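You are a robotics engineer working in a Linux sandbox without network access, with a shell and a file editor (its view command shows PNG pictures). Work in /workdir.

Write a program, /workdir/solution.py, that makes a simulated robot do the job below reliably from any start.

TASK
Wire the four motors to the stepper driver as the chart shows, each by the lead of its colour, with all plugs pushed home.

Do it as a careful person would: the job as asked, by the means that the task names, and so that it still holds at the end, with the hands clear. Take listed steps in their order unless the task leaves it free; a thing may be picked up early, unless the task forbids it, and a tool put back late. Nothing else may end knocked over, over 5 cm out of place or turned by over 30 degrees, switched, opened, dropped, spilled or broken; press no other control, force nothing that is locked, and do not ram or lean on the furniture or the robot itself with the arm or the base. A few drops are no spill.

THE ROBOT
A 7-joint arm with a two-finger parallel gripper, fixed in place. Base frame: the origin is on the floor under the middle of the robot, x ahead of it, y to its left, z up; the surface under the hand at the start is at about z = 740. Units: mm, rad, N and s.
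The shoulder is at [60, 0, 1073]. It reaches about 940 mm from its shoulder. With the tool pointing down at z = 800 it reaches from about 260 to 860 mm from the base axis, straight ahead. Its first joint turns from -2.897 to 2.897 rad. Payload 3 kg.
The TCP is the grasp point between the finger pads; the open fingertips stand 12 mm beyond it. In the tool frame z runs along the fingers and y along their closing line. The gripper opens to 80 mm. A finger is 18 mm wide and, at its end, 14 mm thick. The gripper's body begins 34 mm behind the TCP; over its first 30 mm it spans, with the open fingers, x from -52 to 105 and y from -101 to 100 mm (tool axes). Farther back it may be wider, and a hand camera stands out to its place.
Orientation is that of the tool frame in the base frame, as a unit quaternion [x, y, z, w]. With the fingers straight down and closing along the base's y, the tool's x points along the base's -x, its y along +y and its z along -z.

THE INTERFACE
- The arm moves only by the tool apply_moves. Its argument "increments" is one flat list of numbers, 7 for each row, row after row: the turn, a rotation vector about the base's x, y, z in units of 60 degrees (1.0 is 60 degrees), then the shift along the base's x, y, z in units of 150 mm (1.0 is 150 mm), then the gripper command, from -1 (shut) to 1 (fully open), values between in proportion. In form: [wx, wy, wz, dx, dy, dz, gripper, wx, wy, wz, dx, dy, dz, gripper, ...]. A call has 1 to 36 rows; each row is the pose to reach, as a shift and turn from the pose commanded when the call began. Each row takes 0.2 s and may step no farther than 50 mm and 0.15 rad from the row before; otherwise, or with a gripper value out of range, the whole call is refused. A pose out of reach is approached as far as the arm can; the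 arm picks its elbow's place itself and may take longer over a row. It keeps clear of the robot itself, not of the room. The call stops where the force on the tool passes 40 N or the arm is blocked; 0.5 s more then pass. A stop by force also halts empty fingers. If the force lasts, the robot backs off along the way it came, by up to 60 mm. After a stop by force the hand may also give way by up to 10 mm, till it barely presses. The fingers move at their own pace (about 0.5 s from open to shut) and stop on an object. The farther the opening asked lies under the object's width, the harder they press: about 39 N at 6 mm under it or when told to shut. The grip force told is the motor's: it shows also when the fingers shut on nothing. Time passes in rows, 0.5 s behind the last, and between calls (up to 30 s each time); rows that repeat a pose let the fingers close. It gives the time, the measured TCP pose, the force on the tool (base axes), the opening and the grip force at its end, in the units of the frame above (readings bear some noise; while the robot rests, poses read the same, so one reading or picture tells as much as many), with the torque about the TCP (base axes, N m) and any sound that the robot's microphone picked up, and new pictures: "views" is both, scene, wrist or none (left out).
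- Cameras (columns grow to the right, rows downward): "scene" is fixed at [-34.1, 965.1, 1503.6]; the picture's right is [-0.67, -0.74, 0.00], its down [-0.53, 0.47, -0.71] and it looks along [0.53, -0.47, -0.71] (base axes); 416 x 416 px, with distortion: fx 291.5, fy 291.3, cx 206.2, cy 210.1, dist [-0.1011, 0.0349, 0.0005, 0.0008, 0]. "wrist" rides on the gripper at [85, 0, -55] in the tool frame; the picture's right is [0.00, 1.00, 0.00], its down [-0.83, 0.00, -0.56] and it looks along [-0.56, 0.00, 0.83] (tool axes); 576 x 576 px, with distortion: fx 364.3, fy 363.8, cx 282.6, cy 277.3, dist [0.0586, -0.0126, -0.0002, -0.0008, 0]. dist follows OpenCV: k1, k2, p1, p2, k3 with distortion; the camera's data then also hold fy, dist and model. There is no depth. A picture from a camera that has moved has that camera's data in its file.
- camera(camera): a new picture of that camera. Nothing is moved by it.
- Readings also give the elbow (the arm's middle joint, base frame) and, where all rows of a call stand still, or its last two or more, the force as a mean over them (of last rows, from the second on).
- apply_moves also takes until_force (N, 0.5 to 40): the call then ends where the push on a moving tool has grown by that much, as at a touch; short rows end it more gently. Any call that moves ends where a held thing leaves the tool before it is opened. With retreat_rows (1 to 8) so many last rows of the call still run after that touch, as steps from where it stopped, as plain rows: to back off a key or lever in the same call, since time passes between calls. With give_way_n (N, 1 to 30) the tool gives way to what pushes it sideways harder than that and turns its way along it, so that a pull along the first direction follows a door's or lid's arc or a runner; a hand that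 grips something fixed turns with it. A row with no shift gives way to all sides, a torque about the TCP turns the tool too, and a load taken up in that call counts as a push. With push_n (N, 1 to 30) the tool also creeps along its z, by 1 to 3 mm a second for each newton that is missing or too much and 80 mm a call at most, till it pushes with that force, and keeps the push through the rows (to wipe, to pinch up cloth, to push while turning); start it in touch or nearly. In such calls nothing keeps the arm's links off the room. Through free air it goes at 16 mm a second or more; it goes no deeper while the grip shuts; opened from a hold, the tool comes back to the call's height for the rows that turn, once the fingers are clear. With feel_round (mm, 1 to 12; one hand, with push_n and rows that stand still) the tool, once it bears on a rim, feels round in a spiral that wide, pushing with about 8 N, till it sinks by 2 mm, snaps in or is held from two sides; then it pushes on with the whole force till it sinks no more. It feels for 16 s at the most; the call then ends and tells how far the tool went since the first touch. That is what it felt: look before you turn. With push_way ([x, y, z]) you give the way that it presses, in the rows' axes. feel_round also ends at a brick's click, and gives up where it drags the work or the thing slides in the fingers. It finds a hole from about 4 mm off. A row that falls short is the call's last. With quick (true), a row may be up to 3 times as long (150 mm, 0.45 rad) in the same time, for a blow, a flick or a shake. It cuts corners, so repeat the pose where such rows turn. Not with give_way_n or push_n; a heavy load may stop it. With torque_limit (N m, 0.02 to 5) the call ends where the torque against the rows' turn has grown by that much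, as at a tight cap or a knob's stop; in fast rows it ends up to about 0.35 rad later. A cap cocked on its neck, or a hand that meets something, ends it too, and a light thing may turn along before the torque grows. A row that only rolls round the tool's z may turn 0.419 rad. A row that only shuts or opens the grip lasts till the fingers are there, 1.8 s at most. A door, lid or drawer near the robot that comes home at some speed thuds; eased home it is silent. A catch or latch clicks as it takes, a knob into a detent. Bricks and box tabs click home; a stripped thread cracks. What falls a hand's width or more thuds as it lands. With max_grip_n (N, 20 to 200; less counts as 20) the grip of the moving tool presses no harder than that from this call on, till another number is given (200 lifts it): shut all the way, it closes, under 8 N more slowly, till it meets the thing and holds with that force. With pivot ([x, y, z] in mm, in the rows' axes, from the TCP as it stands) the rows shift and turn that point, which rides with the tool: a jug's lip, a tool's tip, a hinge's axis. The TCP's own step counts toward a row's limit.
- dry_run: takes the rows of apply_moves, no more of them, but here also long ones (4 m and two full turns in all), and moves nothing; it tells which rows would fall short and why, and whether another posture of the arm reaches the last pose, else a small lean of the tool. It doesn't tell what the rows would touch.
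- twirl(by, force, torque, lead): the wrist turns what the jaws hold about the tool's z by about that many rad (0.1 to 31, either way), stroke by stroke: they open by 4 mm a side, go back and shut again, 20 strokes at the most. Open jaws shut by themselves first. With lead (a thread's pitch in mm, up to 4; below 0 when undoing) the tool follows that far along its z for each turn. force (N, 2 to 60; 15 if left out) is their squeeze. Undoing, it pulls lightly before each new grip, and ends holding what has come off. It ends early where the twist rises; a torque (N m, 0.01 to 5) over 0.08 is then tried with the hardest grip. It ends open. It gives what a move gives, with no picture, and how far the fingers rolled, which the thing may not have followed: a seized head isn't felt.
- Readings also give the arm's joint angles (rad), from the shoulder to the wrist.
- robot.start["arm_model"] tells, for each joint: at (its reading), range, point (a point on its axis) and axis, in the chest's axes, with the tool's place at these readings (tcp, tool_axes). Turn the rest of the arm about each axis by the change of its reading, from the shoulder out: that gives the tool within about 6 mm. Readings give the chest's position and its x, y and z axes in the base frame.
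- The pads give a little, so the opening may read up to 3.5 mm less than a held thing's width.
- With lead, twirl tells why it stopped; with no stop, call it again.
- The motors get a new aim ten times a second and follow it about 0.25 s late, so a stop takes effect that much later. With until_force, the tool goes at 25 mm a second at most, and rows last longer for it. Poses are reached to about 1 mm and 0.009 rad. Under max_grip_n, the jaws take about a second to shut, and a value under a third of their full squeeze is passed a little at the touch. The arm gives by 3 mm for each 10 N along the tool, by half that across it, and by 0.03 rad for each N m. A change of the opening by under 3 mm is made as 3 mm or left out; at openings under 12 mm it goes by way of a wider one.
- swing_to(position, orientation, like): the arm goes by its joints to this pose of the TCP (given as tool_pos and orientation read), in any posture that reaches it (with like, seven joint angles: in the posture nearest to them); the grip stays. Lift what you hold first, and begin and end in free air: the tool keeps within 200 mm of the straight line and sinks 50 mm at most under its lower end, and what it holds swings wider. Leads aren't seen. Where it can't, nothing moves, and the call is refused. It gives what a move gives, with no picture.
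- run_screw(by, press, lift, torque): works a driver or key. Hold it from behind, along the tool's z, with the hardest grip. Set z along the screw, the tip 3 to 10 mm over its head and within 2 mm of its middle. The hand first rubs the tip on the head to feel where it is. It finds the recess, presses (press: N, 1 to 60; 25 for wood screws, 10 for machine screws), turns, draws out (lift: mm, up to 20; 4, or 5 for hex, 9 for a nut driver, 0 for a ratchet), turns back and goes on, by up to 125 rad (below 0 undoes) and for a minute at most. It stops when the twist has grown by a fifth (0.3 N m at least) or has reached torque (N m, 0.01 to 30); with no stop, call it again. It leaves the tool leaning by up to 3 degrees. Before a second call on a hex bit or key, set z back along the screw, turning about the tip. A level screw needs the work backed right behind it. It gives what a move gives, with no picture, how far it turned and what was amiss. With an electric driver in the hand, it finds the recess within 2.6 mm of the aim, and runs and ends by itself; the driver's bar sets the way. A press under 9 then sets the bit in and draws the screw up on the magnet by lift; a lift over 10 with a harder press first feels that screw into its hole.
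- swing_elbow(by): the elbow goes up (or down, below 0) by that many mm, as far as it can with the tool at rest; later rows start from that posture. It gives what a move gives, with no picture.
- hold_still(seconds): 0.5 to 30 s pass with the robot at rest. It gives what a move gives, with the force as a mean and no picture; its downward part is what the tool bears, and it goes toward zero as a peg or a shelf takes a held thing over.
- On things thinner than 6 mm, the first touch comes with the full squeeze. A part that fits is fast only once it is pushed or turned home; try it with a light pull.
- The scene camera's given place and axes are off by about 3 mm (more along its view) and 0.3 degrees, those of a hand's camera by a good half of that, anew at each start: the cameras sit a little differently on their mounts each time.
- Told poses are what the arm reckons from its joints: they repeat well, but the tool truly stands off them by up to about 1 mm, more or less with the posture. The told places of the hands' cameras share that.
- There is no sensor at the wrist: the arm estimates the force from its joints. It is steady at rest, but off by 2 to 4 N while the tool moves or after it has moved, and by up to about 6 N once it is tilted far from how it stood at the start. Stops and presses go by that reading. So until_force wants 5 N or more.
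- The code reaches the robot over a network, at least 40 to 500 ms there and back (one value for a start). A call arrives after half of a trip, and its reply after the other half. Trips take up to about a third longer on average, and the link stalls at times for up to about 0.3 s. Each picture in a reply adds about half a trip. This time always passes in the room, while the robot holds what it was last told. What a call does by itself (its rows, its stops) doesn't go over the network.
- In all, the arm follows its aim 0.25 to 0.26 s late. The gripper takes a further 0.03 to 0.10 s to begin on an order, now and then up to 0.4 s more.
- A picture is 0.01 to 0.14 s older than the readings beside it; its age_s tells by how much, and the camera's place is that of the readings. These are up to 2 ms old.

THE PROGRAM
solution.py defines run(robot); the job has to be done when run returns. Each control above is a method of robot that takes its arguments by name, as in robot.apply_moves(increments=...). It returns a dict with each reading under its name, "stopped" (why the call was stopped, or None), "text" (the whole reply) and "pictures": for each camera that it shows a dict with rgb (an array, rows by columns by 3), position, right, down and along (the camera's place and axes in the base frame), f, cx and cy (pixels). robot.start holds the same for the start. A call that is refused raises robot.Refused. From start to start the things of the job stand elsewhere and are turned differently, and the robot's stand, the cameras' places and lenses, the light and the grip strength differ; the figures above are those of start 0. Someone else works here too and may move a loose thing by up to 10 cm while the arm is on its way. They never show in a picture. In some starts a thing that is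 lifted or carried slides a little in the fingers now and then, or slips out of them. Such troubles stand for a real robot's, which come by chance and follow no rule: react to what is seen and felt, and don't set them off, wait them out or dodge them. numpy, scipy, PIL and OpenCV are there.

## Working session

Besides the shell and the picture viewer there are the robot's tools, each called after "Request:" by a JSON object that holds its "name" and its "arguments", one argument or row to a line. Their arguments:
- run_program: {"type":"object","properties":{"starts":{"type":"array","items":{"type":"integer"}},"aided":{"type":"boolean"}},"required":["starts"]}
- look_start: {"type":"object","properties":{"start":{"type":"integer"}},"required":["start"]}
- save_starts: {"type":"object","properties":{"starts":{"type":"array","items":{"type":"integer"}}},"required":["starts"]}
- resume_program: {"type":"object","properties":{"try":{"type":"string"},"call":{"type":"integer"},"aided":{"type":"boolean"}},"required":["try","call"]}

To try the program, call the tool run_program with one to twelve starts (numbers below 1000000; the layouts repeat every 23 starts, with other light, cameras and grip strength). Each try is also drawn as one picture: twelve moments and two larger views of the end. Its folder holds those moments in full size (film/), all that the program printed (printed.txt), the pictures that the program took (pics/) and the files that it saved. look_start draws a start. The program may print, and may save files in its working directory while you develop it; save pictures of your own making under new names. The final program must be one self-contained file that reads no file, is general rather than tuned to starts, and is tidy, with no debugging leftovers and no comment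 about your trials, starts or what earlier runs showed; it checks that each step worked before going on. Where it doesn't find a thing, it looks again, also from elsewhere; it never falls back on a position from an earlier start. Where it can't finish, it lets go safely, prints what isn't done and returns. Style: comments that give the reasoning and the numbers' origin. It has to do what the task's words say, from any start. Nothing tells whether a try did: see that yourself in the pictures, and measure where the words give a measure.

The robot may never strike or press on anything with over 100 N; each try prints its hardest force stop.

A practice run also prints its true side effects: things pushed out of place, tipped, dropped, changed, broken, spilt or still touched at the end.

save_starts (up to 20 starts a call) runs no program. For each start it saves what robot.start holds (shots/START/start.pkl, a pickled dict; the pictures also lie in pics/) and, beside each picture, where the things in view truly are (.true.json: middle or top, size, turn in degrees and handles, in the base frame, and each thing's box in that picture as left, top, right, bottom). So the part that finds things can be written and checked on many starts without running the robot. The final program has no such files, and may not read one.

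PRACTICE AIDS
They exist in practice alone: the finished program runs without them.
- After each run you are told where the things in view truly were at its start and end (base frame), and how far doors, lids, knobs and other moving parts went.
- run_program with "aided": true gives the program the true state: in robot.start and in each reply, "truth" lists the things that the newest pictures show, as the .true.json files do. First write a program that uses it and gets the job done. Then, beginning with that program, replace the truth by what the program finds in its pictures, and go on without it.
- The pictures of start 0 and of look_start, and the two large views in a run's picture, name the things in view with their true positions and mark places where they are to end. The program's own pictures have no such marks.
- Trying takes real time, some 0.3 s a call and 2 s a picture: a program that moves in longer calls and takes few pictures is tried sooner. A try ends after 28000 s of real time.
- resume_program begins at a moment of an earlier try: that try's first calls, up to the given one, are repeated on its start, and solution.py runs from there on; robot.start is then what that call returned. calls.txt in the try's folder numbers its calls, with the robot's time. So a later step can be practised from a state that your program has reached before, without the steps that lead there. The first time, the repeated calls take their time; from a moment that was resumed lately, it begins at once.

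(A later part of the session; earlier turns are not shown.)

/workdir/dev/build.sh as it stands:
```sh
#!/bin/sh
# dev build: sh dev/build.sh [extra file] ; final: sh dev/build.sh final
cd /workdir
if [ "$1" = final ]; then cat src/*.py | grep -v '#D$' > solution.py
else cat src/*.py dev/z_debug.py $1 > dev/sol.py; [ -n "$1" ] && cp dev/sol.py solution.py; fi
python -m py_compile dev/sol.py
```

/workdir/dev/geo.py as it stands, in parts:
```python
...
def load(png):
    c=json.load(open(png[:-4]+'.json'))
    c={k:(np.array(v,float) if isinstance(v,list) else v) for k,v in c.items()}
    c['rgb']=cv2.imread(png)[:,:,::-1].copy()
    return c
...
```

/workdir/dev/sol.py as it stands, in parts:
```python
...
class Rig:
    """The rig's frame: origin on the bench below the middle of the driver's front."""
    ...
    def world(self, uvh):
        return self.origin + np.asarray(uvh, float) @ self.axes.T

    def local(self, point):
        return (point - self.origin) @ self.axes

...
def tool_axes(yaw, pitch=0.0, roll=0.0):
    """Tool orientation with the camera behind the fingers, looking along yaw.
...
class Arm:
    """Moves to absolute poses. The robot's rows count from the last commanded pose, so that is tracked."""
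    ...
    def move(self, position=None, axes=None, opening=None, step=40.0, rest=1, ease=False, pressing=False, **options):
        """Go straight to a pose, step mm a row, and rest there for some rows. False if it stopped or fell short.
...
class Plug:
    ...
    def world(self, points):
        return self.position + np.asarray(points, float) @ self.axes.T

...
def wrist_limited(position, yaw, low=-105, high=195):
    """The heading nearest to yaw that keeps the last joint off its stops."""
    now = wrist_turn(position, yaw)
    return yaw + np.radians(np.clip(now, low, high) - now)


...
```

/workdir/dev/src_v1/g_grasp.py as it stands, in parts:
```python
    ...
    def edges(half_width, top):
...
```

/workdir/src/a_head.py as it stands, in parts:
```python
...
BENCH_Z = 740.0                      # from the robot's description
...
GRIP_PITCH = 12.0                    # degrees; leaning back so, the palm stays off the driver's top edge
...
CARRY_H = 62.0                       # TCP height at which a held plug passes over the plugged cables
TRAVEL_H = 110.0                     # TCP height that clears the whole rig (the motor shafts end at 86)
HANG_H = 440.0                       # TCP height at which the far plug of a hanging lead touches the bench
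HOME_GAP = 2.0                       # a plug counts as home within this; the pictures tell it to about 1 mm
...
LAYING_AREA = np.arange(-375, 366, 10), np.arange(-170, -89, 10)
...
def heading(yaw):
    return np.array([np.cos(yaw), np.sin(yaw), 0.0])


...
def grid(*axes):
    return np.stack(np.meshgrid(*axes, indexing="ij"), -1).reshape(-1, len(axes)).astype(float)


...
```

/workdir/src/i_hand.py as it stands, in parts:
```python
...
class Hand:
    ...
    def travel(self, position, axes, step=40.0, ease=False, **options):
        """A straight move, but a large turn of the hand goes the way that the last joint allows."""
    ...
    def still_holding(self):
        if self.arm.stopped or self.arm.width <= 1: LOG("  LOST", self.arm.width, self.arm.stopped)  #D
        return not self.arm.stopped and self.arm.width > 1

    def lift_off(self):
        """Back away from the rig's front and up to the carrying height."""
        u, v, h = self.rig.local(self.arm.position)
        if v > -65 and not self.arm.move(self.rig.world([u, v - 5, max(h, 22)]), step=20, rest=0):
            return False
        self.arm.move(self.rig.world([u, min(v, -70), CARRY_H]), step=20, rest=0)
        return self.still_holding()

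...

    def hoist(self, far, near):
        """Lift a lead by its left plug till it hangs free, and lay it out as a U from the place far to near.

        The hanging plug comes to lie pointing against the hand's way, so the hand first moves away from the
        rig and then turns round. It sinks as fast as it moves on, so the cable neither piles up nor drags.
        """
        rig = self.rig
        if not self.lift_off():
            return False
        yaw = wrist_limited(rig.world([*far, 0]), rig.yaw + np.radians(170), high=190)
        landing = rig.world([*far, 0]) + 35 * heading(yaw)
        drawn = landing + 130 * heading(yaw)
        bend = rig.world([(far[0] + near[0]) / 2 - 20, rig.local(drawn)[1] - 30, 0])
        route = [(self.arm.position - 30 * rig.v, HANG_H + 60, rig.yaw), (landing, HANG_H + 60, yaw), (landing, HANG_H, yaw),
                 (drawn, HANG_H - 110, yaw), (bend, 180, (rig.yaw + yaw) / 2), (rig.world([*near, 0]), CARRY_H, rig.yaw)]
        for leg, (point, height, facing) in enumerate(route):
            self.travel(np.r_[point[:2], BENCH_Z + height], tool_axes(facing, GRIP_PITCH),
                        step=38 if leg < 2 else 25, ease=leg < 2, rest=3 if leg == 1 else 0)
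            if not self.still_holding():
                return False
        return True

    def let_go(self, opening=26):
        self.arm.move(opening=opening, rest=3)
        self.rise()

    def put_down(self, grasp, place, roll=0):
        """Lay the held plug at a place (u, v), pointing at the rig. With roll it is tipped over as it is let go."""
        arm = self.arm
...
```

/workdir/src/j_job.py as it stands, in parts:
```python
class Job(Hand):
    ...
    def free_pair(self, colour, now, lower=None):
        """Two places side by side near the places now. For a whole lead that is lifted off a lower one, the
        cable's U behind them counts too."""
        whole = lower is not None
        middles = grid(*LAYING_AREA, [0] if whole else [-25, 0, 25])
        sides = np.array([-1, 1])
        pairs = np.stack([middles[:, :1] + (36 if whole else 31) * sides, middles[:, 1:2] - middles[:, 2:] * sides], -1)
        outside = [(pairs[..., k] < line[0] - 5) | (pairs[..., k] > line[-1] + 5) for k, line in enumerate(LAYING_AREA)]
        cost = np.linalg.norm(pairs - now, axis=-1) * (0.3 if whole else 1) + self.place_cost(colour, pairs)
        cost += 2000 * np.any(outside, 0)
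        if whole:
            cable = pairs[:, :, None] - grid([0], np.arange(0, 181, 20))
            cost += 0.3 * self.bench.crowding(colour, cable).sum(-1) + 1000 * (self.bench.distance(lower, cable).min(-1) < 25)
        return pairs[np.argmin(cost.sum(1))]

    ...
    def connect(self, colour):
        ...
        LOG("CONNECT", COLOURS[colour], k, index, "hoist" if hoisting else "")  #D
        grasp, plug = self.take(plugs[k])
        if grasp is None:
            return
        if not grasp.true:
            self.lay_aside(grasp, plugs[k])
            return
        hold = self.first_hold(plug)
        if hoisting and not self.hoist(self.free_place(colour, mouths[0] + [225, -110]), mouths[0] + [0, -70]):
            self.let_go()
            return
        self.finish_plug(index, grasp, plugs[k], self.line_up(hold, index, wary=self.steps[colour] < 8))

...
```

View /workdir/runs/015_start8/film.png

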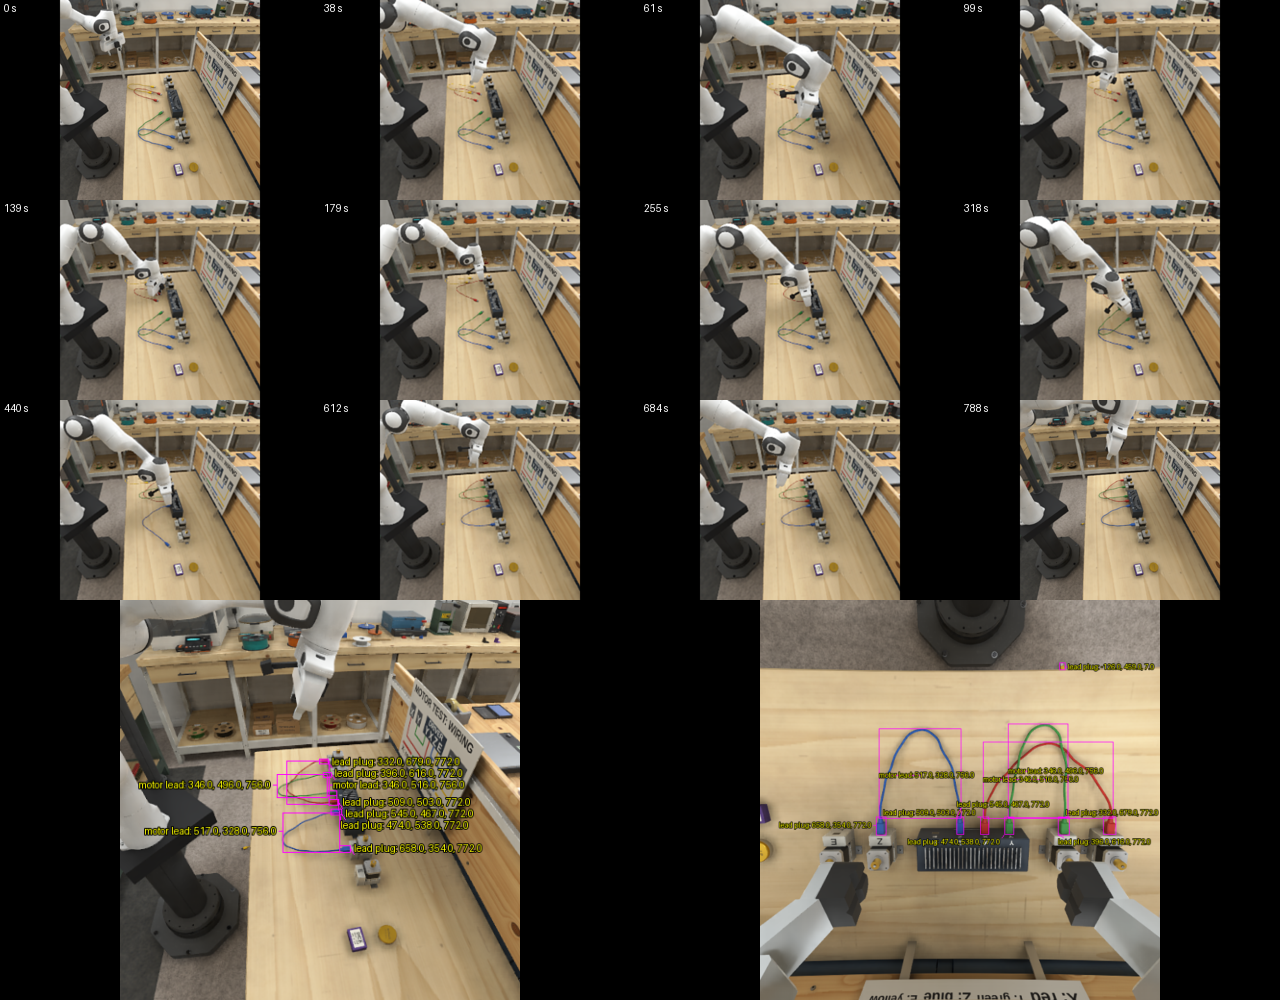

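View /workdir/dev/a.png

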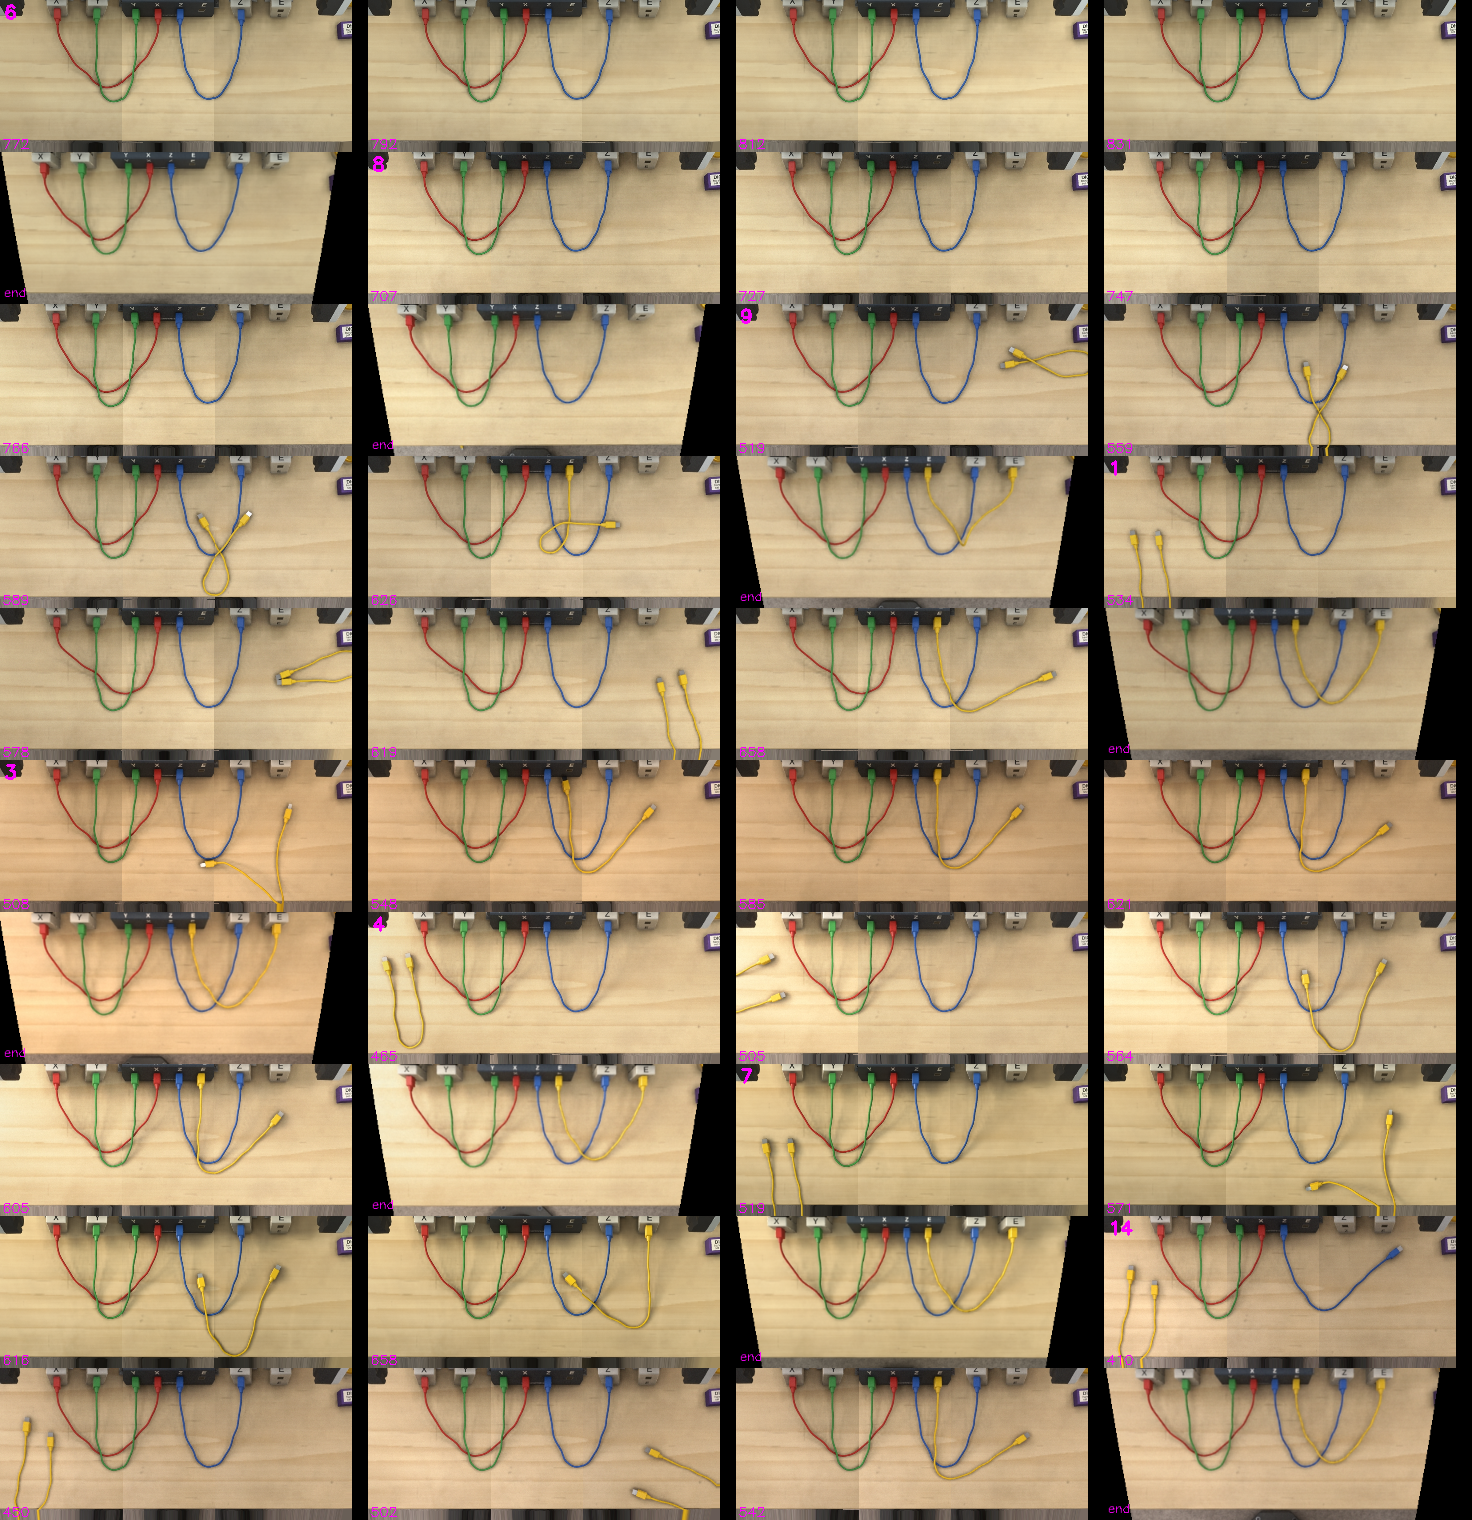

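```bash
cd /workdir; for s in 1 9; do awk '$1>100 && $1<250' runs/015_start$s/log.txt | grep -vE "joints|hover" | cut -c1-190 | head -24; echo; done; awk '$1>520 && $1<560' runs/015_start3/log.txt | grep -vE "joints|hover" | cut -c1-190; grep SHORT runs/015*/log.txt | cut -c1-150
```

```text
 102.4 scan 3 [inf inf inf inf inf inf inf inf] [b>g] [[r -145 -36 -30] [r -82 -71 -30] [g 77 -68 -18] [g 149 -83 -11] [b 92 -158 -30] [b 139 -196 -23] [y -344 -169 12] [y -283 -171 12]]
 102.4 CONNECT red 0 0 
 109.9   measured [-146 -35.9 7.21] -29.6 rise -1.25 roll -0.40 score 1.00 1
 109.9   grasp [0.00 back 3.50 tip 2.21 open 30 twist 0.00 True]
 118.4   shut 14.3 30.3 [-0.38 0.44 0.38]
 118.4   hold [0.90 -0.62 -0.03] 0.12 0.98 112
 123.8   hold [0.09 0.07 -0.31] 0.81 0.97 111
 123.8   mouth [-0.07 0.00 -0.00]
 127.3 FAULT partly
 131.3   seated 0 inf 0.26
 139.3 scan 3 [inf inf inf inf inf inf inf inf] [b>g] [[r -272 -28 -5] [r -86 -69 -47] [g 77 -69 -18] [g 149 -83 -11] [b 92 -156 -30] [b 141 -197 -30] [y -345 -169 12] [y -282 -171 6]]
 139.3 CONNECT red 1 3 
 146.5   measured [-85.9 -69.5 7.17] -51.6 rise -0.94 roll -0.24 score 1.00 1
 146.5   grasp [0.00 back 3.50 tip 2.17 open 30 twist 0.00 True]
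 155.2   shut 14.3 30.0 [0.14 0.03 -0.68]
 155.2   hold [0.44 -0.56 0.34] -1.11 0.90 116
 160.0   hold [0.42 -0.18 -0.34] 0.24 0.92 116
 160.0   mouth [0.08 0.00 0.17]
 161.7 FAULT silent
 163.3   advance 7.50 8.33 [0.35 -5.30 0.10]  None
 165.7   advance -5 -1.27 [1.78 -15.6 2.67] snap None
 169.8   seated 3 -0.04 1.00
 178.2 scan 3 [inf inf inf 0.27 inf inf inf inf] [b>g] [[r -230 -60 29] [g 77 -68 -18] [g 149 -83 -11] [b 91 -157 -30] [b 141 -197 -30] [y -345 -169 12] [y -282 -170 6]]
 178.2 RESEAT 3

 106.5   measured [-87.8 -98.0 7.07] 10.0 rise -0.54 roll 0.06 score 1.00 1
 106.5   grasp [0.00 back 3.50 tip 2.07 open 30 twist 0.00 True]
 115.0   shut 13.9 43.2 [-0.15 0.17 0.12]
 115.0   hold [1.31 0.53 -0.35] -0.23 0.94 114
 120.0   hold [0.32 0.04 0.08] -0.08 0.90 115
 120.0   mouth [0.30 0.00 -0.10]
 123.5 FAULT partly
 127.1   seated 0 inf 0.22
 135.0 scan 3 [inf inf inf inf inf inf inf inf] [] [[r -273 -27 18] [r -19 -79 -47] [g 79 -95 6] [g 150 -84 6] [b 195 -146 24] [b 259 -114 24] [y -344 -170 12] [y -285 -166 12]]
 135.0 CONNECT red 0 0 
 142.6   measured [-273 -26.9 6.79] 19.6 rise -0.92 roll 0.00 score 1.00 1
 142.6   grasp [0.00 back 3.50 tip 2.00 open 30 twist 0.00 True]
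 151.2   shut 13.9 42.9 [-0.23 -0.06 0.09]
 151.2   hold [1.15 0.59 -0.22] 0.17 0.92 114
 156.0   hold [-0.28 0.01 -0.31] -0.34 0.90 114
 156.0   mouth [0.41 -0.00 -0.27]
 159.3   advance 7.50 8.70 [0.91 -3.89 -2.20]  None
 161.8   advance -5 -1.53 [0.50 -11.3 0.27] snap None
 165.8   seated 0 -0.49 1.00
 174.0 scan 3 [0.54 inf inf inf inf inf inf inf] [] [[r -23 -81 -47] [g 77 -96 12] [g 148 -83 12] [b 195 -147 24] [b 258 -112 24] [y -344 -170 12] [y -285 -166 12]]
 174.0 CONNECT red 0 3 
 180.6   measured [-23.1 -80.9 7.07] -49.9 rise -0.77 roll -0.27 score 1.00 1
 180.6   grasp [2.00 back 2.10 tip 2.07 open 26 twist 11.5 True]
 188.9   shut 14.2 42.9 [0.04 0.06 -0.08]

 523.2   shut 13.7 27.9 [0.37 0.62 -0.16]
 523.2   hold [6.78 0.75 0.60] -0.28 0.76 134
 529.2   hold [0.00 -0.02 0.47] 2.05 0.77 135
 529.2   mouth None
 532.4   advance 7.50 7.58 [0.70 -1.56 -1.10]  None
 534.8   advance -5 2.19 [-3.36 -24.5 2.29]  None
 536.4   advance -9 -0.04 [-2.93 -28.5 -0.38]  None
 540.4   seated 5 inf 0.28
 548.5 scan 3 [0.69 0.70 0.30 0.58 0.68 inf 1.14 inf] [g>r y>b] [[y 73 -25 12] [y 280 -92 -41]]
 548.5 CONNECT yellow 0 5 
 555.8   measured [72.8 -24.6 6.75] 10.7 rise -6.53 roll 0.04 score 0.90 1
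 555.8   grasp [2.50 back 7.00 tip 6.00 open 30 twist 0.00 True]
runs/015_start6/log.txt: 562.1   SHORT [-33.6 28.8 -1.50] [0.46 0.76 -0.38 0.48 0.28 2.15 -3.10]
runs/015_start6/log.txt: 837.8   SHORT [-9.81 1.29 -2.28] [0.50 1.32 -0.37 0.49 0.31 1.47 -0.45]
runs/015_start7/log.txt: 165.5   SHORT [34.9 -34.7 -0.54] [1.18 1.34 -0.13 0.44 0.18 1.50 0.33]
runs/015_start8/log.txt:  25.3   SHORT [10.7 -0.49 0.53] [2.71 -0.03 -0.60 1.76 0.00 1.58 0.11]
```

```bash
cd /workdir; cat > dev/r_reach.py <<'E'


def run(robot):
    import pickle
    arm=Arm(robot); o,y,m,w=pickle.load(open('/workdir/runs/014_start40/keep.pkl','rb'))['cal']; rig=Rig(o,y)
    print(o,np.degrees(y))
    for deg in (120,150):
      for pitch in (12,0,-12):
        for h,v in ((500,-125),(480,-125),(440,-125)):
            arm.move(rig.world([150,v,h]),tool_axes(y+np.radians(deg),pitch))
            arm.move(rig.world([380,v,h]),tool_axes(y+np.radians(deg),pitch),step=12)
            print(deg,pitch,h,np.round(rig.local(arm.position)),np.round(arm.reply['joint angles'],2))
E
sh dev/build.sh dev/r_reach.py; grep -h " cal " runs/014*/log.txt runs/012*/log.txt | awk '{print $(NF-3),$(NF-2)}' | tr -d '[' | awk '{printf "u%.0f,v%.0f ",($1-$2)/1.4142,($1+$2)/1.4142}'
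```

```text
u-22,v776 u29,v725 u80,v776 u28,v775 u30,v724 u-23,v675 u-71,v725 u-20,v725 u81,v675 u130,v775 u29,v725 u81,v774 u30,v774 u-69,v675 u-18,v675 u-70,v774 u79,v724 u-21,v724 u30,v675 u-20,v775 u30,v775 u129,v724 u79,v675 u29,v723 
```

Request:
{"name": "run_program", "arguments": {
  "starts": [40]
}}

```text
start 40: the program ran to its end; ended at 105 s after 36 calls; force stops 0; side effects: none; picture: runs/016_start40/film.png
truly, at the start (base frame, mm): motor lead middle [476.0, 377.0, 743.0]; lead plug middle [563.0, 470.0, 747.0], turned -59.0 degrees; lead plug middle [600.0, 408.0, 747.0], turned -59.0 degrees; motor lead middle [572.0, 207.0, 743.0]; lead plug middle [565.0, 335.0, 747.0], turned -13.0 degrees; lead plug middle [635.0, 318.0, 747.0], turned -13.0 degrees; motor lead middle [690.0, 158.0, 743.0]; lead plug middle [693.0, 285.0, 747.0], turned -18.0 degrees; lead plug middle [762.0, 263.0, 747.0], turned -18.0 degrees; motor lead middle [343.0, 500.0, 743.0]; lead plug middle [417.0, 603.0, 747.0], turned -52.0 degrees; lead plug middle [462.0, 547.0, 747.0], turned -52.0 degrees
truly, at the end (base frame, mm): motor lead middle [476.0, 377.0, 743.0]; lead plug middle [563.0, 470.0, 747.0], turned -59.0 degrees; lead plug middle [600.0, 408.0, 747.0], turned -59.0 degrees; motor lead middle [572.0, 207.0, 743.0]; lead plug middle [565.0, 335.0, 747.0], turned -13.0 degrees; lead plug middle [635.0, 318.0, 747.0], turned -13.0 degrees; motor lead middle [690.0, 158.0, 743.0]; lead plug middle [693.0, 285.0, 747.0], turned -18.0 degrees; lead plug middle [762.0, 263.0, 747.0], turned -18.0 degrees; motor lead middle [343.0, 500.0, 743.0]; dice pack middle [933.0, 113.0, 749.0], turned -41.0 degrees
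[639.98534675 455.74123806 739.81533557] 44.991007945300986
120 12 500 [ 174. -126.  499.] [ 0.4   0.76 -0.23  0.47  0.3   2.1  -2.53]
120 12 480 [ 198. -126.  479.] [ 0.36  0.75 -0.15  0.53  0.22  2.04 -2.55]
120 12 440 [ 245. -126.  440.] [ 0.28  0.86 -0.11  0.44  0.19  2.02 -2.62]
120 0 500 [ 268. -126.  499.] [ 0.31  0.73 -0.15  0.55  0.1   1.87 -2.65]
120 0 480 [ 290. -126.  479.] [ 0.27  0.79 -0.12  0.49  0.09  1.87 -2.67]
120 0 440 [ 329. -126.  439.] [ 0.2   0.89 -0.07  0.42  0.06  1.83 -2.71]
120 -12 500 [ 358. -126.  499.] [ 0.19  0.79 -0.04  0.49 -0.06  1.67 -2.73]
120 -12 480 [ 379. -126.  479.] [ 0.14  0.84  0.02  0.46 -0.1   1.64 -2.74]
120 -12 440 [ 381. -125.  440.] [ 0.17  0.66 -0.03  0.87 -0.07  1.41 -2.73]
150 12 500 [ 150. -126.  499.] [ 0.35  0.7   0.14  0.56 -0.05  2.08 -2.97]
150 12 480 [ 176. -125.  480.] [ 0.34  0.8   0.11  0.42 -0.06  2.12 -3.01]
150 12 440 [ 227. -126.  440.] [ 0.29  0.86  0.04  0.44 -0.02  2.05 -3.09]
150 0 500 [ 266. -126.  500.] [ 0.24  0.71  0.03  0.57 -0.02  1.86 -3.14]
150 0 480 [ 290. -126.  479.] [ 0.22  0.79  0.04  0.48 -0.03  1.87 -3.17]
150 0 440 [ 328. -125.  440.] [ 0.18  0.9   0.    0.4   0.    1.84 -3.22]
150 -12 500 [ 364. -125.  499.] [ 0.14  0.83 -0.    0.43  0.03  1.68 -3.26]
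150 -12 480 [ 380. -125.  479.] [ 0.11  0.78  0.04  0.56  0.    1.59 -3.27]
150 -12 440 [ 380. -125.  440.] [ 0.11  0.64  0.02  0.93  0.02  1.37 -3.28]
```

```bash
cd /workdir; python - <<'E'
def sub(f,a,b,n=1):
    s=open(f).read(); assert s.count(a)>=1,(f,a); assert n==0 or s.count(a)==n,(f,a,s.count(a)); open(f,'w').write(s.replace(a,b))
f='src/i_hand.py'
s=open(f).read(); a=s.index('    def hoist('); b=s.index('    def let_go(')
s=s[:a]+'''    def hoist(self, far, near):
        """Lift a lead by its left plug till it hangs free, and lay it out as a U from the place far to near.

        The hanging plug comes to lie pointing against the hand's way, so the hand first moves away from the
        rig and then turns round. It sinks as fast as it moves on, so the cable neither piles up nor drags.
        A lead that falls springs back into a U 200 mm long, so the way keeps well inside the bench's edges.
        """
        rig = self.rig
        if not self.lift_off():
            return False
        top = rig.world([np.clip(rig.local(self.arm.position)[0], -200, 200), -115, 0])
        away = np.radians(np.interp(far[0] - near[0], [70, 230], [170, 125]))       # a wide U has slanting legs
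        yaw = wrist_limited(rig.world([*far, 0]), rig.yaw + away, high=190)
        landing = rig.world([*far, 0]) + 40 * heading(yaw)
        drawn = landing + 120 * heading(yaw)
        bend = rig.world([near[0] + 15, rig.local(drawn)[1] - 15, 0])
        # Facing the robot, the hand leans the other way: that brings the wrist nearer and within reach.
        route = [(top, HANG_H + 60, rig.yaw, GRIP_PITCH), (landing, HANG_H + 60, yaw, -8), (landing, HANG_H, yaw, -8),
                 (drawn, HANG_H - 105, yaw, 0), (bend, 180, (rig.yaw + yaw) / 2, GRIP_PITCH),
                 (rig.world([*near, 0]), CARRY_H, rig.yaw, GRIP_PITCH)]
        for leg, (point, height, facing, pitch) in enumerate(route):
            self.travel(np.r_[point[:2], BENCH_Z + height], tool_axes(facing, pitch),
                        step=38 if leg < 2 else 25, ease=leg < 2, rest=3 if leg == 1 else 0)
            if not self.still_holding():
                return False
        return True

'''+s[b:]
open(f,'w').write(s)
sub('src/a_head.py','HANG_H = 440.0 ','HANG_H = 435.0 ')
f='src/j_job.py'
sub(f,'''        middles = grid(*LAYING_AREA, [0] if whole else [-25, 0, 25])
''','''        middles = grid(LAYING_AREA[0], LAYING_AREA[1][-1:], [0]) if whole else grid(*LAYING_AREA, [-25, 0, 25])
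''')
sub(f,'''        cable's U behind them counts too."""''','''        cable's U behind them counts too, and only the row nearest to the rig leaves it room on the bench."""''')
sub(f,"mouths[0] + [225, -110]","mouths[0] + [225, -100]")
E
sh dev/build.sh dev/r_none.py
```

```text
(no output)
```

Request:
{"name": "run_program", "arguments": {
  "starts": [47,48,49,50,54,56,57,58,61,63,64,66]
}}

```text
start 47: the program ran to its end; ended at 547 s after 253 calls; force stops 0; side effects: none; picture: runs/017_start47/film.png
truly, at the start (base frame, mm): motor lead middle [366.0, 496.0, 743.0]; lead plug middle [443.0, 605.0, 747.0], turned -75.0 degrees; lead plug middle [461.0, 536.0, 747.0], turned -75.0 degrees; motor lead middle [494.0, 329.0, 743.0]; lead plug middle [577.0, 426.0, 747.0], turned -61.0 degrees; lead plug middle [616.0, 366.0, 747.0], turned -54.0 degrees; motor lead middle [409.0, 294.0, 744.0]; lead plug middle [526.0, 351.0, 747.0], turned -76.0 degrees; lead plug middle [530.0, 290.0, 749.0], turned -75.0 degrees; motor lead middle [251.0, 417.0, 741.0]; lead plug middle [260.0, 544.0, 747.0], turned -20.0 degrees; lead plug middle [327.0, 519.0, 747.0], turned -20.0 degrees
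truly, at the end (base frame, mm): motor lead middle [392.0, 545.0, 756.0]; lead plug middle [368.0, 715.0, 772.0], turned -45.0 degrees; lead plug middle [545.0, 538.0, 772.0], turned -45.0 degrees; motor lead middle [384.0, 528.0, 756.0]; lead plug middle [432.0, 651.0, 772.0], turned -45.0 degrees; lead plug middle [509.0, 573.0, 772.0], turned -45.0 degrees; motor lead middle [553.0, 363.0, 755.0]; lead plug middle [580.0, 503.0, 772.0], turned -45.0 degrees; lead plug middle [693.0, 389.0, 772.0], turned -45.0 degrees; motor lead middle [604.0, 318.0, 756.0]; lead plug middle [616.0, 467.0, 772.0], turned -45.0 degrees; lead plug middle [757.0, 325.0, 772.0], turned -45.0 degrees
All eight plugs are home.

start 48: the program ran to its end; ended at 622 s after 272 calls; force stops 0; side effects: none; picture: runs/017_start48/film.png
truly, at the start (base frame, mm): motor lead middle [380.0, 318.0, 745.0]; lead plug middle [382.0, 446.0, 747.0], turned -17.0 degrees; lead plug middle [450.0, 424.0, 747.0], turned -18.0 degrees; motor lead middle [385.0, 279.0, 744.0]; lead plug middle [479.0, 362.0, 747.0], turned -65.0 degrees; lead plug middle [513.0, 300.0, 747.0], turned -66.0 degrees; motor lead middle [376.0, 136.0, 740.0]; lead plug middle [444.0, 241.0, 747.0], turned -51.0 degrees; lead plug middle [488.0, 195.0, 747.0], turned -46.0 degrees; motor lead middle [157.0, 462.0, 743.0]; lead plug middle [201.0, 581.0, 747.0], turned -37.0 degrees; lead plug middle [259.0, 538.0, 747.0], turned -37.0 degrees
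truly, at the end (base frame, mm): motor lead middle [311.0, 480.0, 755.0]; lead plug middle [297.0, 644.0, 772.0], turned -45.0 degrees; lead plug middle [474.0, 467.0, 772.0], turned -45.0 degrees; motor lead middle [312.0, 459.0, 756.0]; lead plug middle [361.0, 580.0, 772.0], turned -45.0 degrees; lead plug middle [439.0, 503.0, 772.0], turned -45.0 degrees; motor lead middle [483.0, 292.0, 755.0]; lead plug middle [509.0, 432.0, 772.0], turned -45.0 degrees; lead plug middle [623.0, 319.0, 772.0], turned -45.0 degrees; motor lead middle [534.0, 247.0, 756.0]; lead plug middle [545.0, 396.0, 772.0], turned -45.0 degrees; lead plug middle [686.0, 255.0, 772.0], turned -45.0 degrees
All eight plugs are home.

start 49: the program ran to its end; ended at 560 s after 244 calls; force stops 0; side effects: none; picture: runs/017_start49/film.png
truly, at the start (base frame, mm): motor lead middle [443.0, 235.0, 744.0]; lead plug middle [515.0, 341.0, 747.0], turned -51.0 degrees; lead plug middle [561.0, 285.0, 747.0], turned -50.0 degrees; motor lead middle [525.0, 236.0, 743.0]; lead plug middle [605.0, 335.0, 747.0], turned -55.0 degrees; lead plug middle [647.0, 276.0, 747.0], turned -56.0 degrees; motor lead middle [610.0, 59.0, 743.0]; lead plug middle [619.0, 187.0, 747.0], turned -20.0 degrees; lead plug middle [687.0, 162.0, 747.0], turned -20.0 degrees; motor lead middle [338.0, 467.0, 743.0]; lead plug middle [357.0, 594.0, 747.0], turned -25.0 degrees; lead plug middle [423.0, 563.0, 747.0], turned -25.0 degrees
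truly, at the end (base frame, mm): motor lead middle [417.0, 445.0, 755.0]; lead plug middle [403.0, 609.0, 772.0], turned -45.0 degrees; lead plug middle [580.0, 432.0, 772.0], turned -45.0 degrees; motor lead middle [416.0, 427.0, 756.0]; lead plug middle [467.0, 545.0, 772.0], turned -45.0 degrees; lead plug middle [545.0, 467.0, 772.0], turned -45.0 degrees; motor lead middle [589.0, 257.0, 755.0]; lead plug middle [616.0, 396.0, 772.0], turned -45.0 degrees; lead plug middle [729.0, 283.0, 772.0], turned -45.0 degrees; motor lead middle [640.0, 211.0, 756.0]; lead plug middle [651.0, 361.0, 772.0], turned -45.0 degrees; lead plug middle [792.0, 219.0, 772.0], turned -45.0 degrees
All eight plugs are home.

start 50: the program ran to its end; ended at 450 s after 210 calls; force stops 0; side effects: none; picture: runs/017_start50/film.png
truly, at the start (base frame, mm): motor lead middle [349.0, 304.0, 743.0]; lead plug middle [361.0, 431.0, 747.0], turned -22.0 degrees; lead plug middle [428.0, 405.0, 747.0], turned -22.0 degrees; motor lead middle [481.0, 179.0, 743.0]; lead plug middle [475.0, 306.0, 747.0], turned -14.0 degrees; lead plug middle [545.0, 289.0, 747.0], turned -14.0 degrees; motor lead middle [548.0, 92.0, 743.0]; lead plug middle [634.0, 186.0, 747.0], turned -59.0 degrees; lead plug middle [671.0, 124.0, 747.0], turned -59.0 degrees; motor lead middle [313.0, 459.0, 743.0]; lead plug middle [372.0, 570.0, 747.0], turned -42.0 degrees; lead plug middle [426.0, 522.0, 747.0], turned -42.0 degrees
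truly, at the end (base frame, mm): motor lead middle [346.0, 445.0, 756.0]; lead plug middle [333.0, 608.0, 772.0], turned -45.0 degrees; lead plug middle [509.0, 431.0, 772.0], turned -45.0 degrees; motor lead middle [348.0, 423.0, 756.0]; lead plug middle [396.0, 545.0, 772.0], turned -45.0 degrees; lead plug middle [474.0, 467.0, 772.0], turned -45.0 degrees; motor lead middle [518.0, 257.0, 755.0]; lead plug middle [545.0, 396.0, 772.0], turned -45.0 degrees; lead plug middle [658.0, 283.0, 772.0], turned -45.0 degrees; motor lead middle [568.0, 214.0, 756.0]; lead plug middle [580.0, 361.0, 772.0], turned -45.0 degrees; lead plug middle [722.0, 219.0, 772.0], turned -45.0 degrees
All eight plugs are home.

start 54: the program ran to its end; ended at 527 s after 236 calls; force stops 0; side effects: none; picture: runs/017_start54/film.png
truly, at the start (base frame, mm): motor lead middle [291.0, 485.0, 743.0]; lead plug middle [398.0, 548.0, 747.0], turned -82.0 degrees; lead plug middle [422.0, 473.0, 747.0], turned -78.0 degrees; motor lead middle [537.0, 273.0, 743.0]; lead plug middle [527.0, 400.0, 747.0], turned -12.0 degrees; lead plug middle [597.0, 386.0, 747.0], turned -12.0 degrees; motor lead middle [594.0, 220.0, 745.0]; lead plug middle [700.0, 292.0, 747.0], turned -72.0 degrees; lead plug middle [721.0, 223.0, 747.0], turned -72.0 degrees; motor lead middle [205.0, 505.0, 744.0]; lead plug middle [303.0, 586.0, 747.0], turned -70.0 degrees; lead plug middle [333.0, 516.0, 747.0], turned -68.0 degrees
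truly, at the end (base frame, mm): motor lead middle [346.0, 516.0, 755.0]; lead plug middle [333.0, 679.0, 772.0], turned -45.0 degrees; lead plug middle [510.0, 502.0, 772.0], turned -45.0 degrees; motor lead middle [346.0, 496.0, 756.0]; lead plug middle [396.0, 616.0, 772.0], turned -45.0 degrees; lead plug middle [474.0, 538.0, 772.0], turned -45.0 degrees; motor lead middle [518.0, 328.0, 755.0]; lead plug middle [545.0, 467.0, 772.0], turned -45.0 degrees; lead plug middle [658.0, 354.0, 772.0], turned -45.0 degrees; motor lead middle [569.0, 283.0, 756.0]; lead plug middle [580.0, 432.0, 772.0], turned -45.0 degrees; lead plug middle [722.0, 290.0, 772.0], turned -45.0 degrees
All eight plugs are home.

start 56: the program ran to its end; ended at 562 s after 270 calls; force stops 0; side effects: none; picture: runs/017_start56/film.png
truly, at the start (base frame, mm): motor lead middle [247.0, 420.0, 743.0]; lead plug middle [329.0, 518.0, 747.0], turned -56.0 degrees; lead plug middle [369.0, 458.0, 747.0], turned -56.0 degrees; motor lead middle [358.0, 367.0, 743.0]; lead plug middle [437.0, 467.0, 747.0], turned -55.0 degrees; lead plug middle [479.0, 408.0, 747.0], turned -54.0 degrees; motor lead middle [314.0, 230.0, 742.0]; lead plug middle [372.0, 344.0, 747.0], turned -43.0 degrees; lead plug middle [425.0, 294.0, 747.0], turned -43.0 degrees; motor lead middle [108.0, 564.0, 743.0]; lead plug middle [208.0, 643.0, 747.0], turned -68.0 degrees; lead plug middle [235.0, 576.0, 747.0], turned -68.0 degrees; dice pack middle [721.0, 184.0, 749.0], turned -41.0 degrees
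truly, at the end (base frame, mm): motor lead middle [240.0, 551.0, 755.0]; lead plug middle [227.0, 714.0, 772.0], turned -45.0 degrees; lead plug middle [403.0, 538.0, 772.0], turned -45.0 degrees; motor lead middle [239.0, 532.0, 756.0]; lead plug middle [290.0, 651.0, 772.0], turned -45.0 degrees; lead plug middle [368.0, 573.0, 772.0], turned -45.0 degrees; motor lead middle [412.0, 363.0, 755.0]; lead plug middle [439.0, 502.0, 772.0], turned -45.0 degrees; lead plug middle [552.0, 389.0, 772.0], turned -45.0 degrees; motor lead middle [464.0, 317.0, 755.0]; lead plug middle [474.0, 466.0, 772.0], turned -45.0 degrees; lead plug middle [616.0, 326.0, 772.0], turned -45.0 degrees
All eight plugs are home.

start 57: the program ran to its end; ended at 702 s after 275 calls; force stops 0; side effects: none; picture: runs/017_start57/film.png
truly, at the start (base frame, mm): motor lead middle [293.0, 299.0, 743.0]; lead plug middle [372.0, 401.0, 747.0], turned -57.0 degrees; lead plug middle [435.0, 293.0, 747.0], turned -80.0 degrees; motor lead middle [412.0, 288.0, 744.0]; lead plug middle [431.0, 407.0, 747.0], turned -34.0 degrees; lead plug middle [521.0, 376.0, 747.0], turned -38.0 degrees; motor lead middle [436.0, 130.0, 743.0]; lead plug middle [470.0, 253.0, 747.0], turned -32.0 degrees; lead plug middle [531.0, 215.0, 747.0], turned -32.0 degrees; motor lead middle [68.0, 470.0, 742.0]; lead plug middle [163.0, 555.0, 747.0], turned -64.0 degrees; lead plug middle [194.0, 490.0, 747.0], turned -64.0 degrees
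truly, at the end (base frame, mm): motor lead middle [275.0, 516.0, 755.0]; lead plug middle [262.0, 679.0, 772.0], turned -45.0 degrees; lead plug middle [439.0, 503.0, 772.0], turned -45.0 degrees; motor lead middle [276.0, 497.0, 755.0]; lead plug middle [325.0, 616.0, 772.0], turned -45.0 degrees; lead plug middle [403.0, 538.0, 772.0], turned -45.0 degrees; motor lead middle [447.0, 328.0, 755.0]; lead plug middle [474.0, 467.0, 772.0], turned -45.0 degrees; lead plug middle [587.0, 354.0, 772.0], turned -45.0 degrees; motor lead middle [498.0, 283.0, 756.0]; lead plug middle [510.0, 432.0, 772.0], turned -45.0 degrees; lead plug middle [650.0, 289.0, 772.0], turned -45.0 degrees
All eight plugs are home.

start 58: the program ran to its end; ended at 551 s after 245 calls; force stops 0; side effects: none; picture: runs/017_start58/film.png
truly, at the start (base frame, mm): motor lead middle [304.0, 493.0, 744.0]; lead plug middle [367.0, 603.0, 747.0], turned -48.0 degrees; lead plug middle [415.0, 550.0, 747.0], turned -48.0 degrees; motor lead middle [364.0, 406.0, 743.0]; lead plug middle [458.0, 494.0, 747.0], turned -63.0 degrees; lead plug middle [490.0, 429.0, 747.0], turned -63.0 degrees; motor lead middle [413.0, 318.0, 743.0]; lead plug middle [521.0, 386.0, 747.0], turned -75.0 degrees; lead plug middle [540.0, 316.0, 747.0], turned -75.0 degrees; motor lead middle [184.0, 483.0, 741.0]; lead plug middle [252.0, 591.0, 747.0], turned -48.0 degrees; lead plug middle [300.0, 537.0, 747.0], turned -48.0 degrees
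truly, at the end (base frame, mm): motor lead middle [312.0, 621.0, 753.0]; lead plug middle [297.0, 785.0, 772.0], turned -45.0 degrees; lead plug middle [474.0, 609.0, 772.0], turned -45.0 degrees; motor lead middle [313.0, 599.0, 756.0]; lead plug middle [361.0, 722.0, 772.0], turned -45.0 degrees; lead plug middle [439.0, 644.0, 772.0], turned -45.0 degrees; motor lead middle [482.0, 434.0, 755.0]; lead plug middle [510.0, 573.0, 772.0], turned -45.0 degrees; lead plug middle [623.0, 460.0, 772.0], turned -45.0 degrees; motor lead middle [533.0, 389.0, 756.0]; lead plug middle [545.0, 538.0, 772.0], turned -45.0 degrees; lead plug middle [686.0, 396.0, 772.0], turned -45.0 degrees
All eight plugs are home.

start 61: the program ran to its end; ended at 523 s after 247 calls; force stops 0; side effects: none; picture: runs/017_start61/film.png
truly, at the start (base frame, mm): motor lead middle [400.0, 338.0, 743.0]; lead plug middle [465.0, 448.0, 747.0], turned -47.0 degrees; lead plug middle [514.0, 396.0, 747.0], turned -47.0 degrees; motor lead middle [525.0, 215.0, 744.0]; lead plug middle [546.0, 338.0, 747.0], turned -25.0 degrees; lead plug middle [602.0, 317.0, 747.0], turned -24.0 degrees; motor lead middle [586.0, 207.0, 744.0]; lead plug middle [715.0, 251.0, 747.0], turned -82.0 degrees; lead plug middle [701.0, 173.0, 747.0], turned -86.0 degrees; motor lead middle [285.0, 417.0, 743.0]; lead plug middle [322.0, 539.0, 747.0], turned -33.0 degrees; lead plug middle [383.0, 499.0, 747.0], turned -33.0 degrees
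truly, at the end (base frame, mm): motor lead middle [381.0, 481.0, 755.0]; lead plug middle [368.0, 644.0, 772.0], turned -45.0 degrees; lead plug middle [545.0, 467.0, 772.0], turned -45.0 degrees; motor lead middle [380.0, 462.0, 756.0]; lead plug middle [432.0, 580.0, 772.0], turned -45.0 degrees; lead plug middle [509.0, 503.0, 772.0], turned -45.0 degrees; motor lead middle [553.0, 295.0, 753.0]; lead plug middle [580.0, 432.0, 772.0], turned -45.0 degrees; lead plug middle [693.0, 319.0, 772.0], turned -45.0 degrees; motor lead middle [604.0, 248.0, 755.0]; lead plug middle [616.0, 396.0, 772.0], turned -45.0 degrees; lead plug middle [757.0, 255.0, 772.0], turned -45.0 degrees
All eight plugs are home.

start 63: the program ran to its end; ended at 539 s after 250 calls; force stops 0; side effects: none; picture: runs/017_start63/film.png
truly, at the start (base frame, mm): motor lead middle [476.0, 377.0, 743.0]; lead plug middle [563.0, 470.0, 747.0], turned -59.0 degrees; lead plug middle [600.0, 408.0, 747.0], turned -59.0 degrees; motor lead middle [572.0, 208.0, 743.0]; lead plug middle [565.0, 335.0, 747.0], turned -13.0 degrees; lead plug middle [635.0, 318.0, 747.0], turned -13.0 degrees; motor lead middle [690.0, 158.0, 743.0]; lead plug middle [693.0, 286.0, 747.0], turned -18.0 degrees; lead plug middle [762.0, 264.0, 747.0], turned -18.0 degrees; motor lead middle [343.0, 500.0, 743.0]; lead plug middle [417.0, 604.0, 747.0], turned -52.0 degrees; lead plug middle [461.0, 547.0, 747.0], turned -52.0 degrees
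truly, at the end (base frame, mm): motor lead middle [452.0, 481.0, 755.0]; lead plug middle [438.0, 644.0, 772.0], turned -45.0 degrees; lead plug middle [616.0, 467.0, 772.0], turned -45.0 degrees; motor lead middle [454.0, 458.0, 756.0]; lead plug middle [502.0, 580.0, 772.0], turned -45.0 degrees; lead plug middle [580.0, 502.0, 772.0], turned -45.0 degrees; motor lead middle [624.0, 292.0, 755.0]; lead plug middle [651.0, 432.0, 772.0], turned -45.0 degrees; lead plug middle [764.0, 319.0, 772.0], turned -45.0 degrees; motor lead middle [675.0, 248.0, 756.0]; lead plug middle [686.0, 396.0, 772.0], turned -45.0 degrees; lead plug middle [828.0, 255.0, 772.0], turned -45.0 degrees
All eight plugs are home.

start 64: the program ran to its end; ended at 759 s after 308 calls; force stops 0; side effects: none; picture: runs/017_start64/film.png
truly, at the start (base frame, mm): motor lead middle [258.0, 508.0, 743.0]; lead plug middle [355.0, 592.0, 747.0], turned -66.0 degrees; lead plug middle [385.0, 526.0, 747.0], turned -66.0 degrees; motor lead middle [504.0, 275.0, 744.0]; lead plug middle [530.0, 412.0, 747.0], turned -22.0 degrees; lead plug middle [589.0, 355.0, 747.0], turned -21.0 degrees; motor lead middle [446.0, 228.0, 744.0]; lead plug middle [539.0, 318.0, 747.0], turned -61.0 degrees; lead plug middle [567.0, 256.0, 747.0], turned -59.0 degrees; motor lead middle [204.0, 494.0, 745.0]; lead plug middle [196.0, 623.0, 747.0], turned -12.0 degrees; lead plug middle [267.0, 605.0, 747.0], turned -14.0 degrees
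truly, at the end (base frame, mm): motor lead middle [310.0, 551.0, 755.0]; lead plug middle [297.0, 715.0, 772.0], turned -45.0 degrees; lead plug middle [474.0, 538.0, 772.0], turned -46.0 degrees; motor lead middle [309.0, 533.0, 756.0]; lead plug middle [361.0, 651.0, 772.0], turned -45.0 degrees; lead plug middle [439.0, 573.0, 772.0], turned -45.0 degrees; motor lead middle [482.0, 363.0, 759.0]; lead plug middle [623.0, 389.0, 772.0], turned 135.0 degrees; lead plug middle [509.0, 502.0, 772.0], turned 135.0 degrees; motor lead middle [534.0, 318.0, 756.0]; lead plug middle [545.0, 467.0, 772.0], turned -45.0 degrees; lead plug middle [686.0, 325.0, 772.0], turned -45.0 degrees
All eight plugs are home.

start 66: the program ran to its end; ended at 854 s after 326 calls; force stops 0; side effects: none; picture: runs/017_start66/film.png
truly, at the start (base frame, mm): motor lead middle [435.0, 467.0, 744.0]; lead plug middle [415.0, 594.0, 747.0], turned -6.0 degrees; lead plug middle [481.0, 584.0, 747.0], turned -5.0 degrees; motor lead middle [476.0, 381.0, 744.0]; lead plug middle [567.0, 469.0, 747.0], turned -62.0 degrees; lead plug middle [602.0, 405.0, 747.0], turned -61.0 degrees; motor lead middle [521.0, 174.0, 743.0]; lead plug middle [548.0, 299.0, 747.0], turned -29.0 degrees; lead plug middle [611.0, 264.0, 747.0], turned -29.0 degrees; motor lead middle [274.0, 549.0, 743.0]; lead plug middle [304.0, 673.0, 747.0], turned -30.0 degrees; lead plug middle [366.0, 637.0, 747.0], turned -30.0 degrees
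truly, at the end (base frame, mm): motor lead middle [347.0, 586.0, 756.0]; lead plug middle [332.0, 750.0, 772.0], turned -45.0 degrees; lead plug middle [509.0, 573.0, 772.0], turned -45.0 degrees; motor lead middle [378.0, 476.0, 744.0]; lead plug middle [483.0, 434.0, 747.0], turned -106.0 degrees; lead plug middle [488.0, 414.0, 747.0], turned -109.0 degrees; motor lead middle [517.0, 399.0, 755.0]; lead plug middle [545.0, 538.0, 772.0], turned -45.0 degrees; lead plug middle [658.0, 425.0, 772.0], turned -45.0 degrees; motor lead middle [569.0, 353.0, 757.0]; lead plug middle [580.0, 502.0, 772.0], turned -45.0 degrees; lead plug middle [722.0, 361.0, 773.0], turned -45.0 degrees
Not done: no plug is home in motor Y, driver Y.
```

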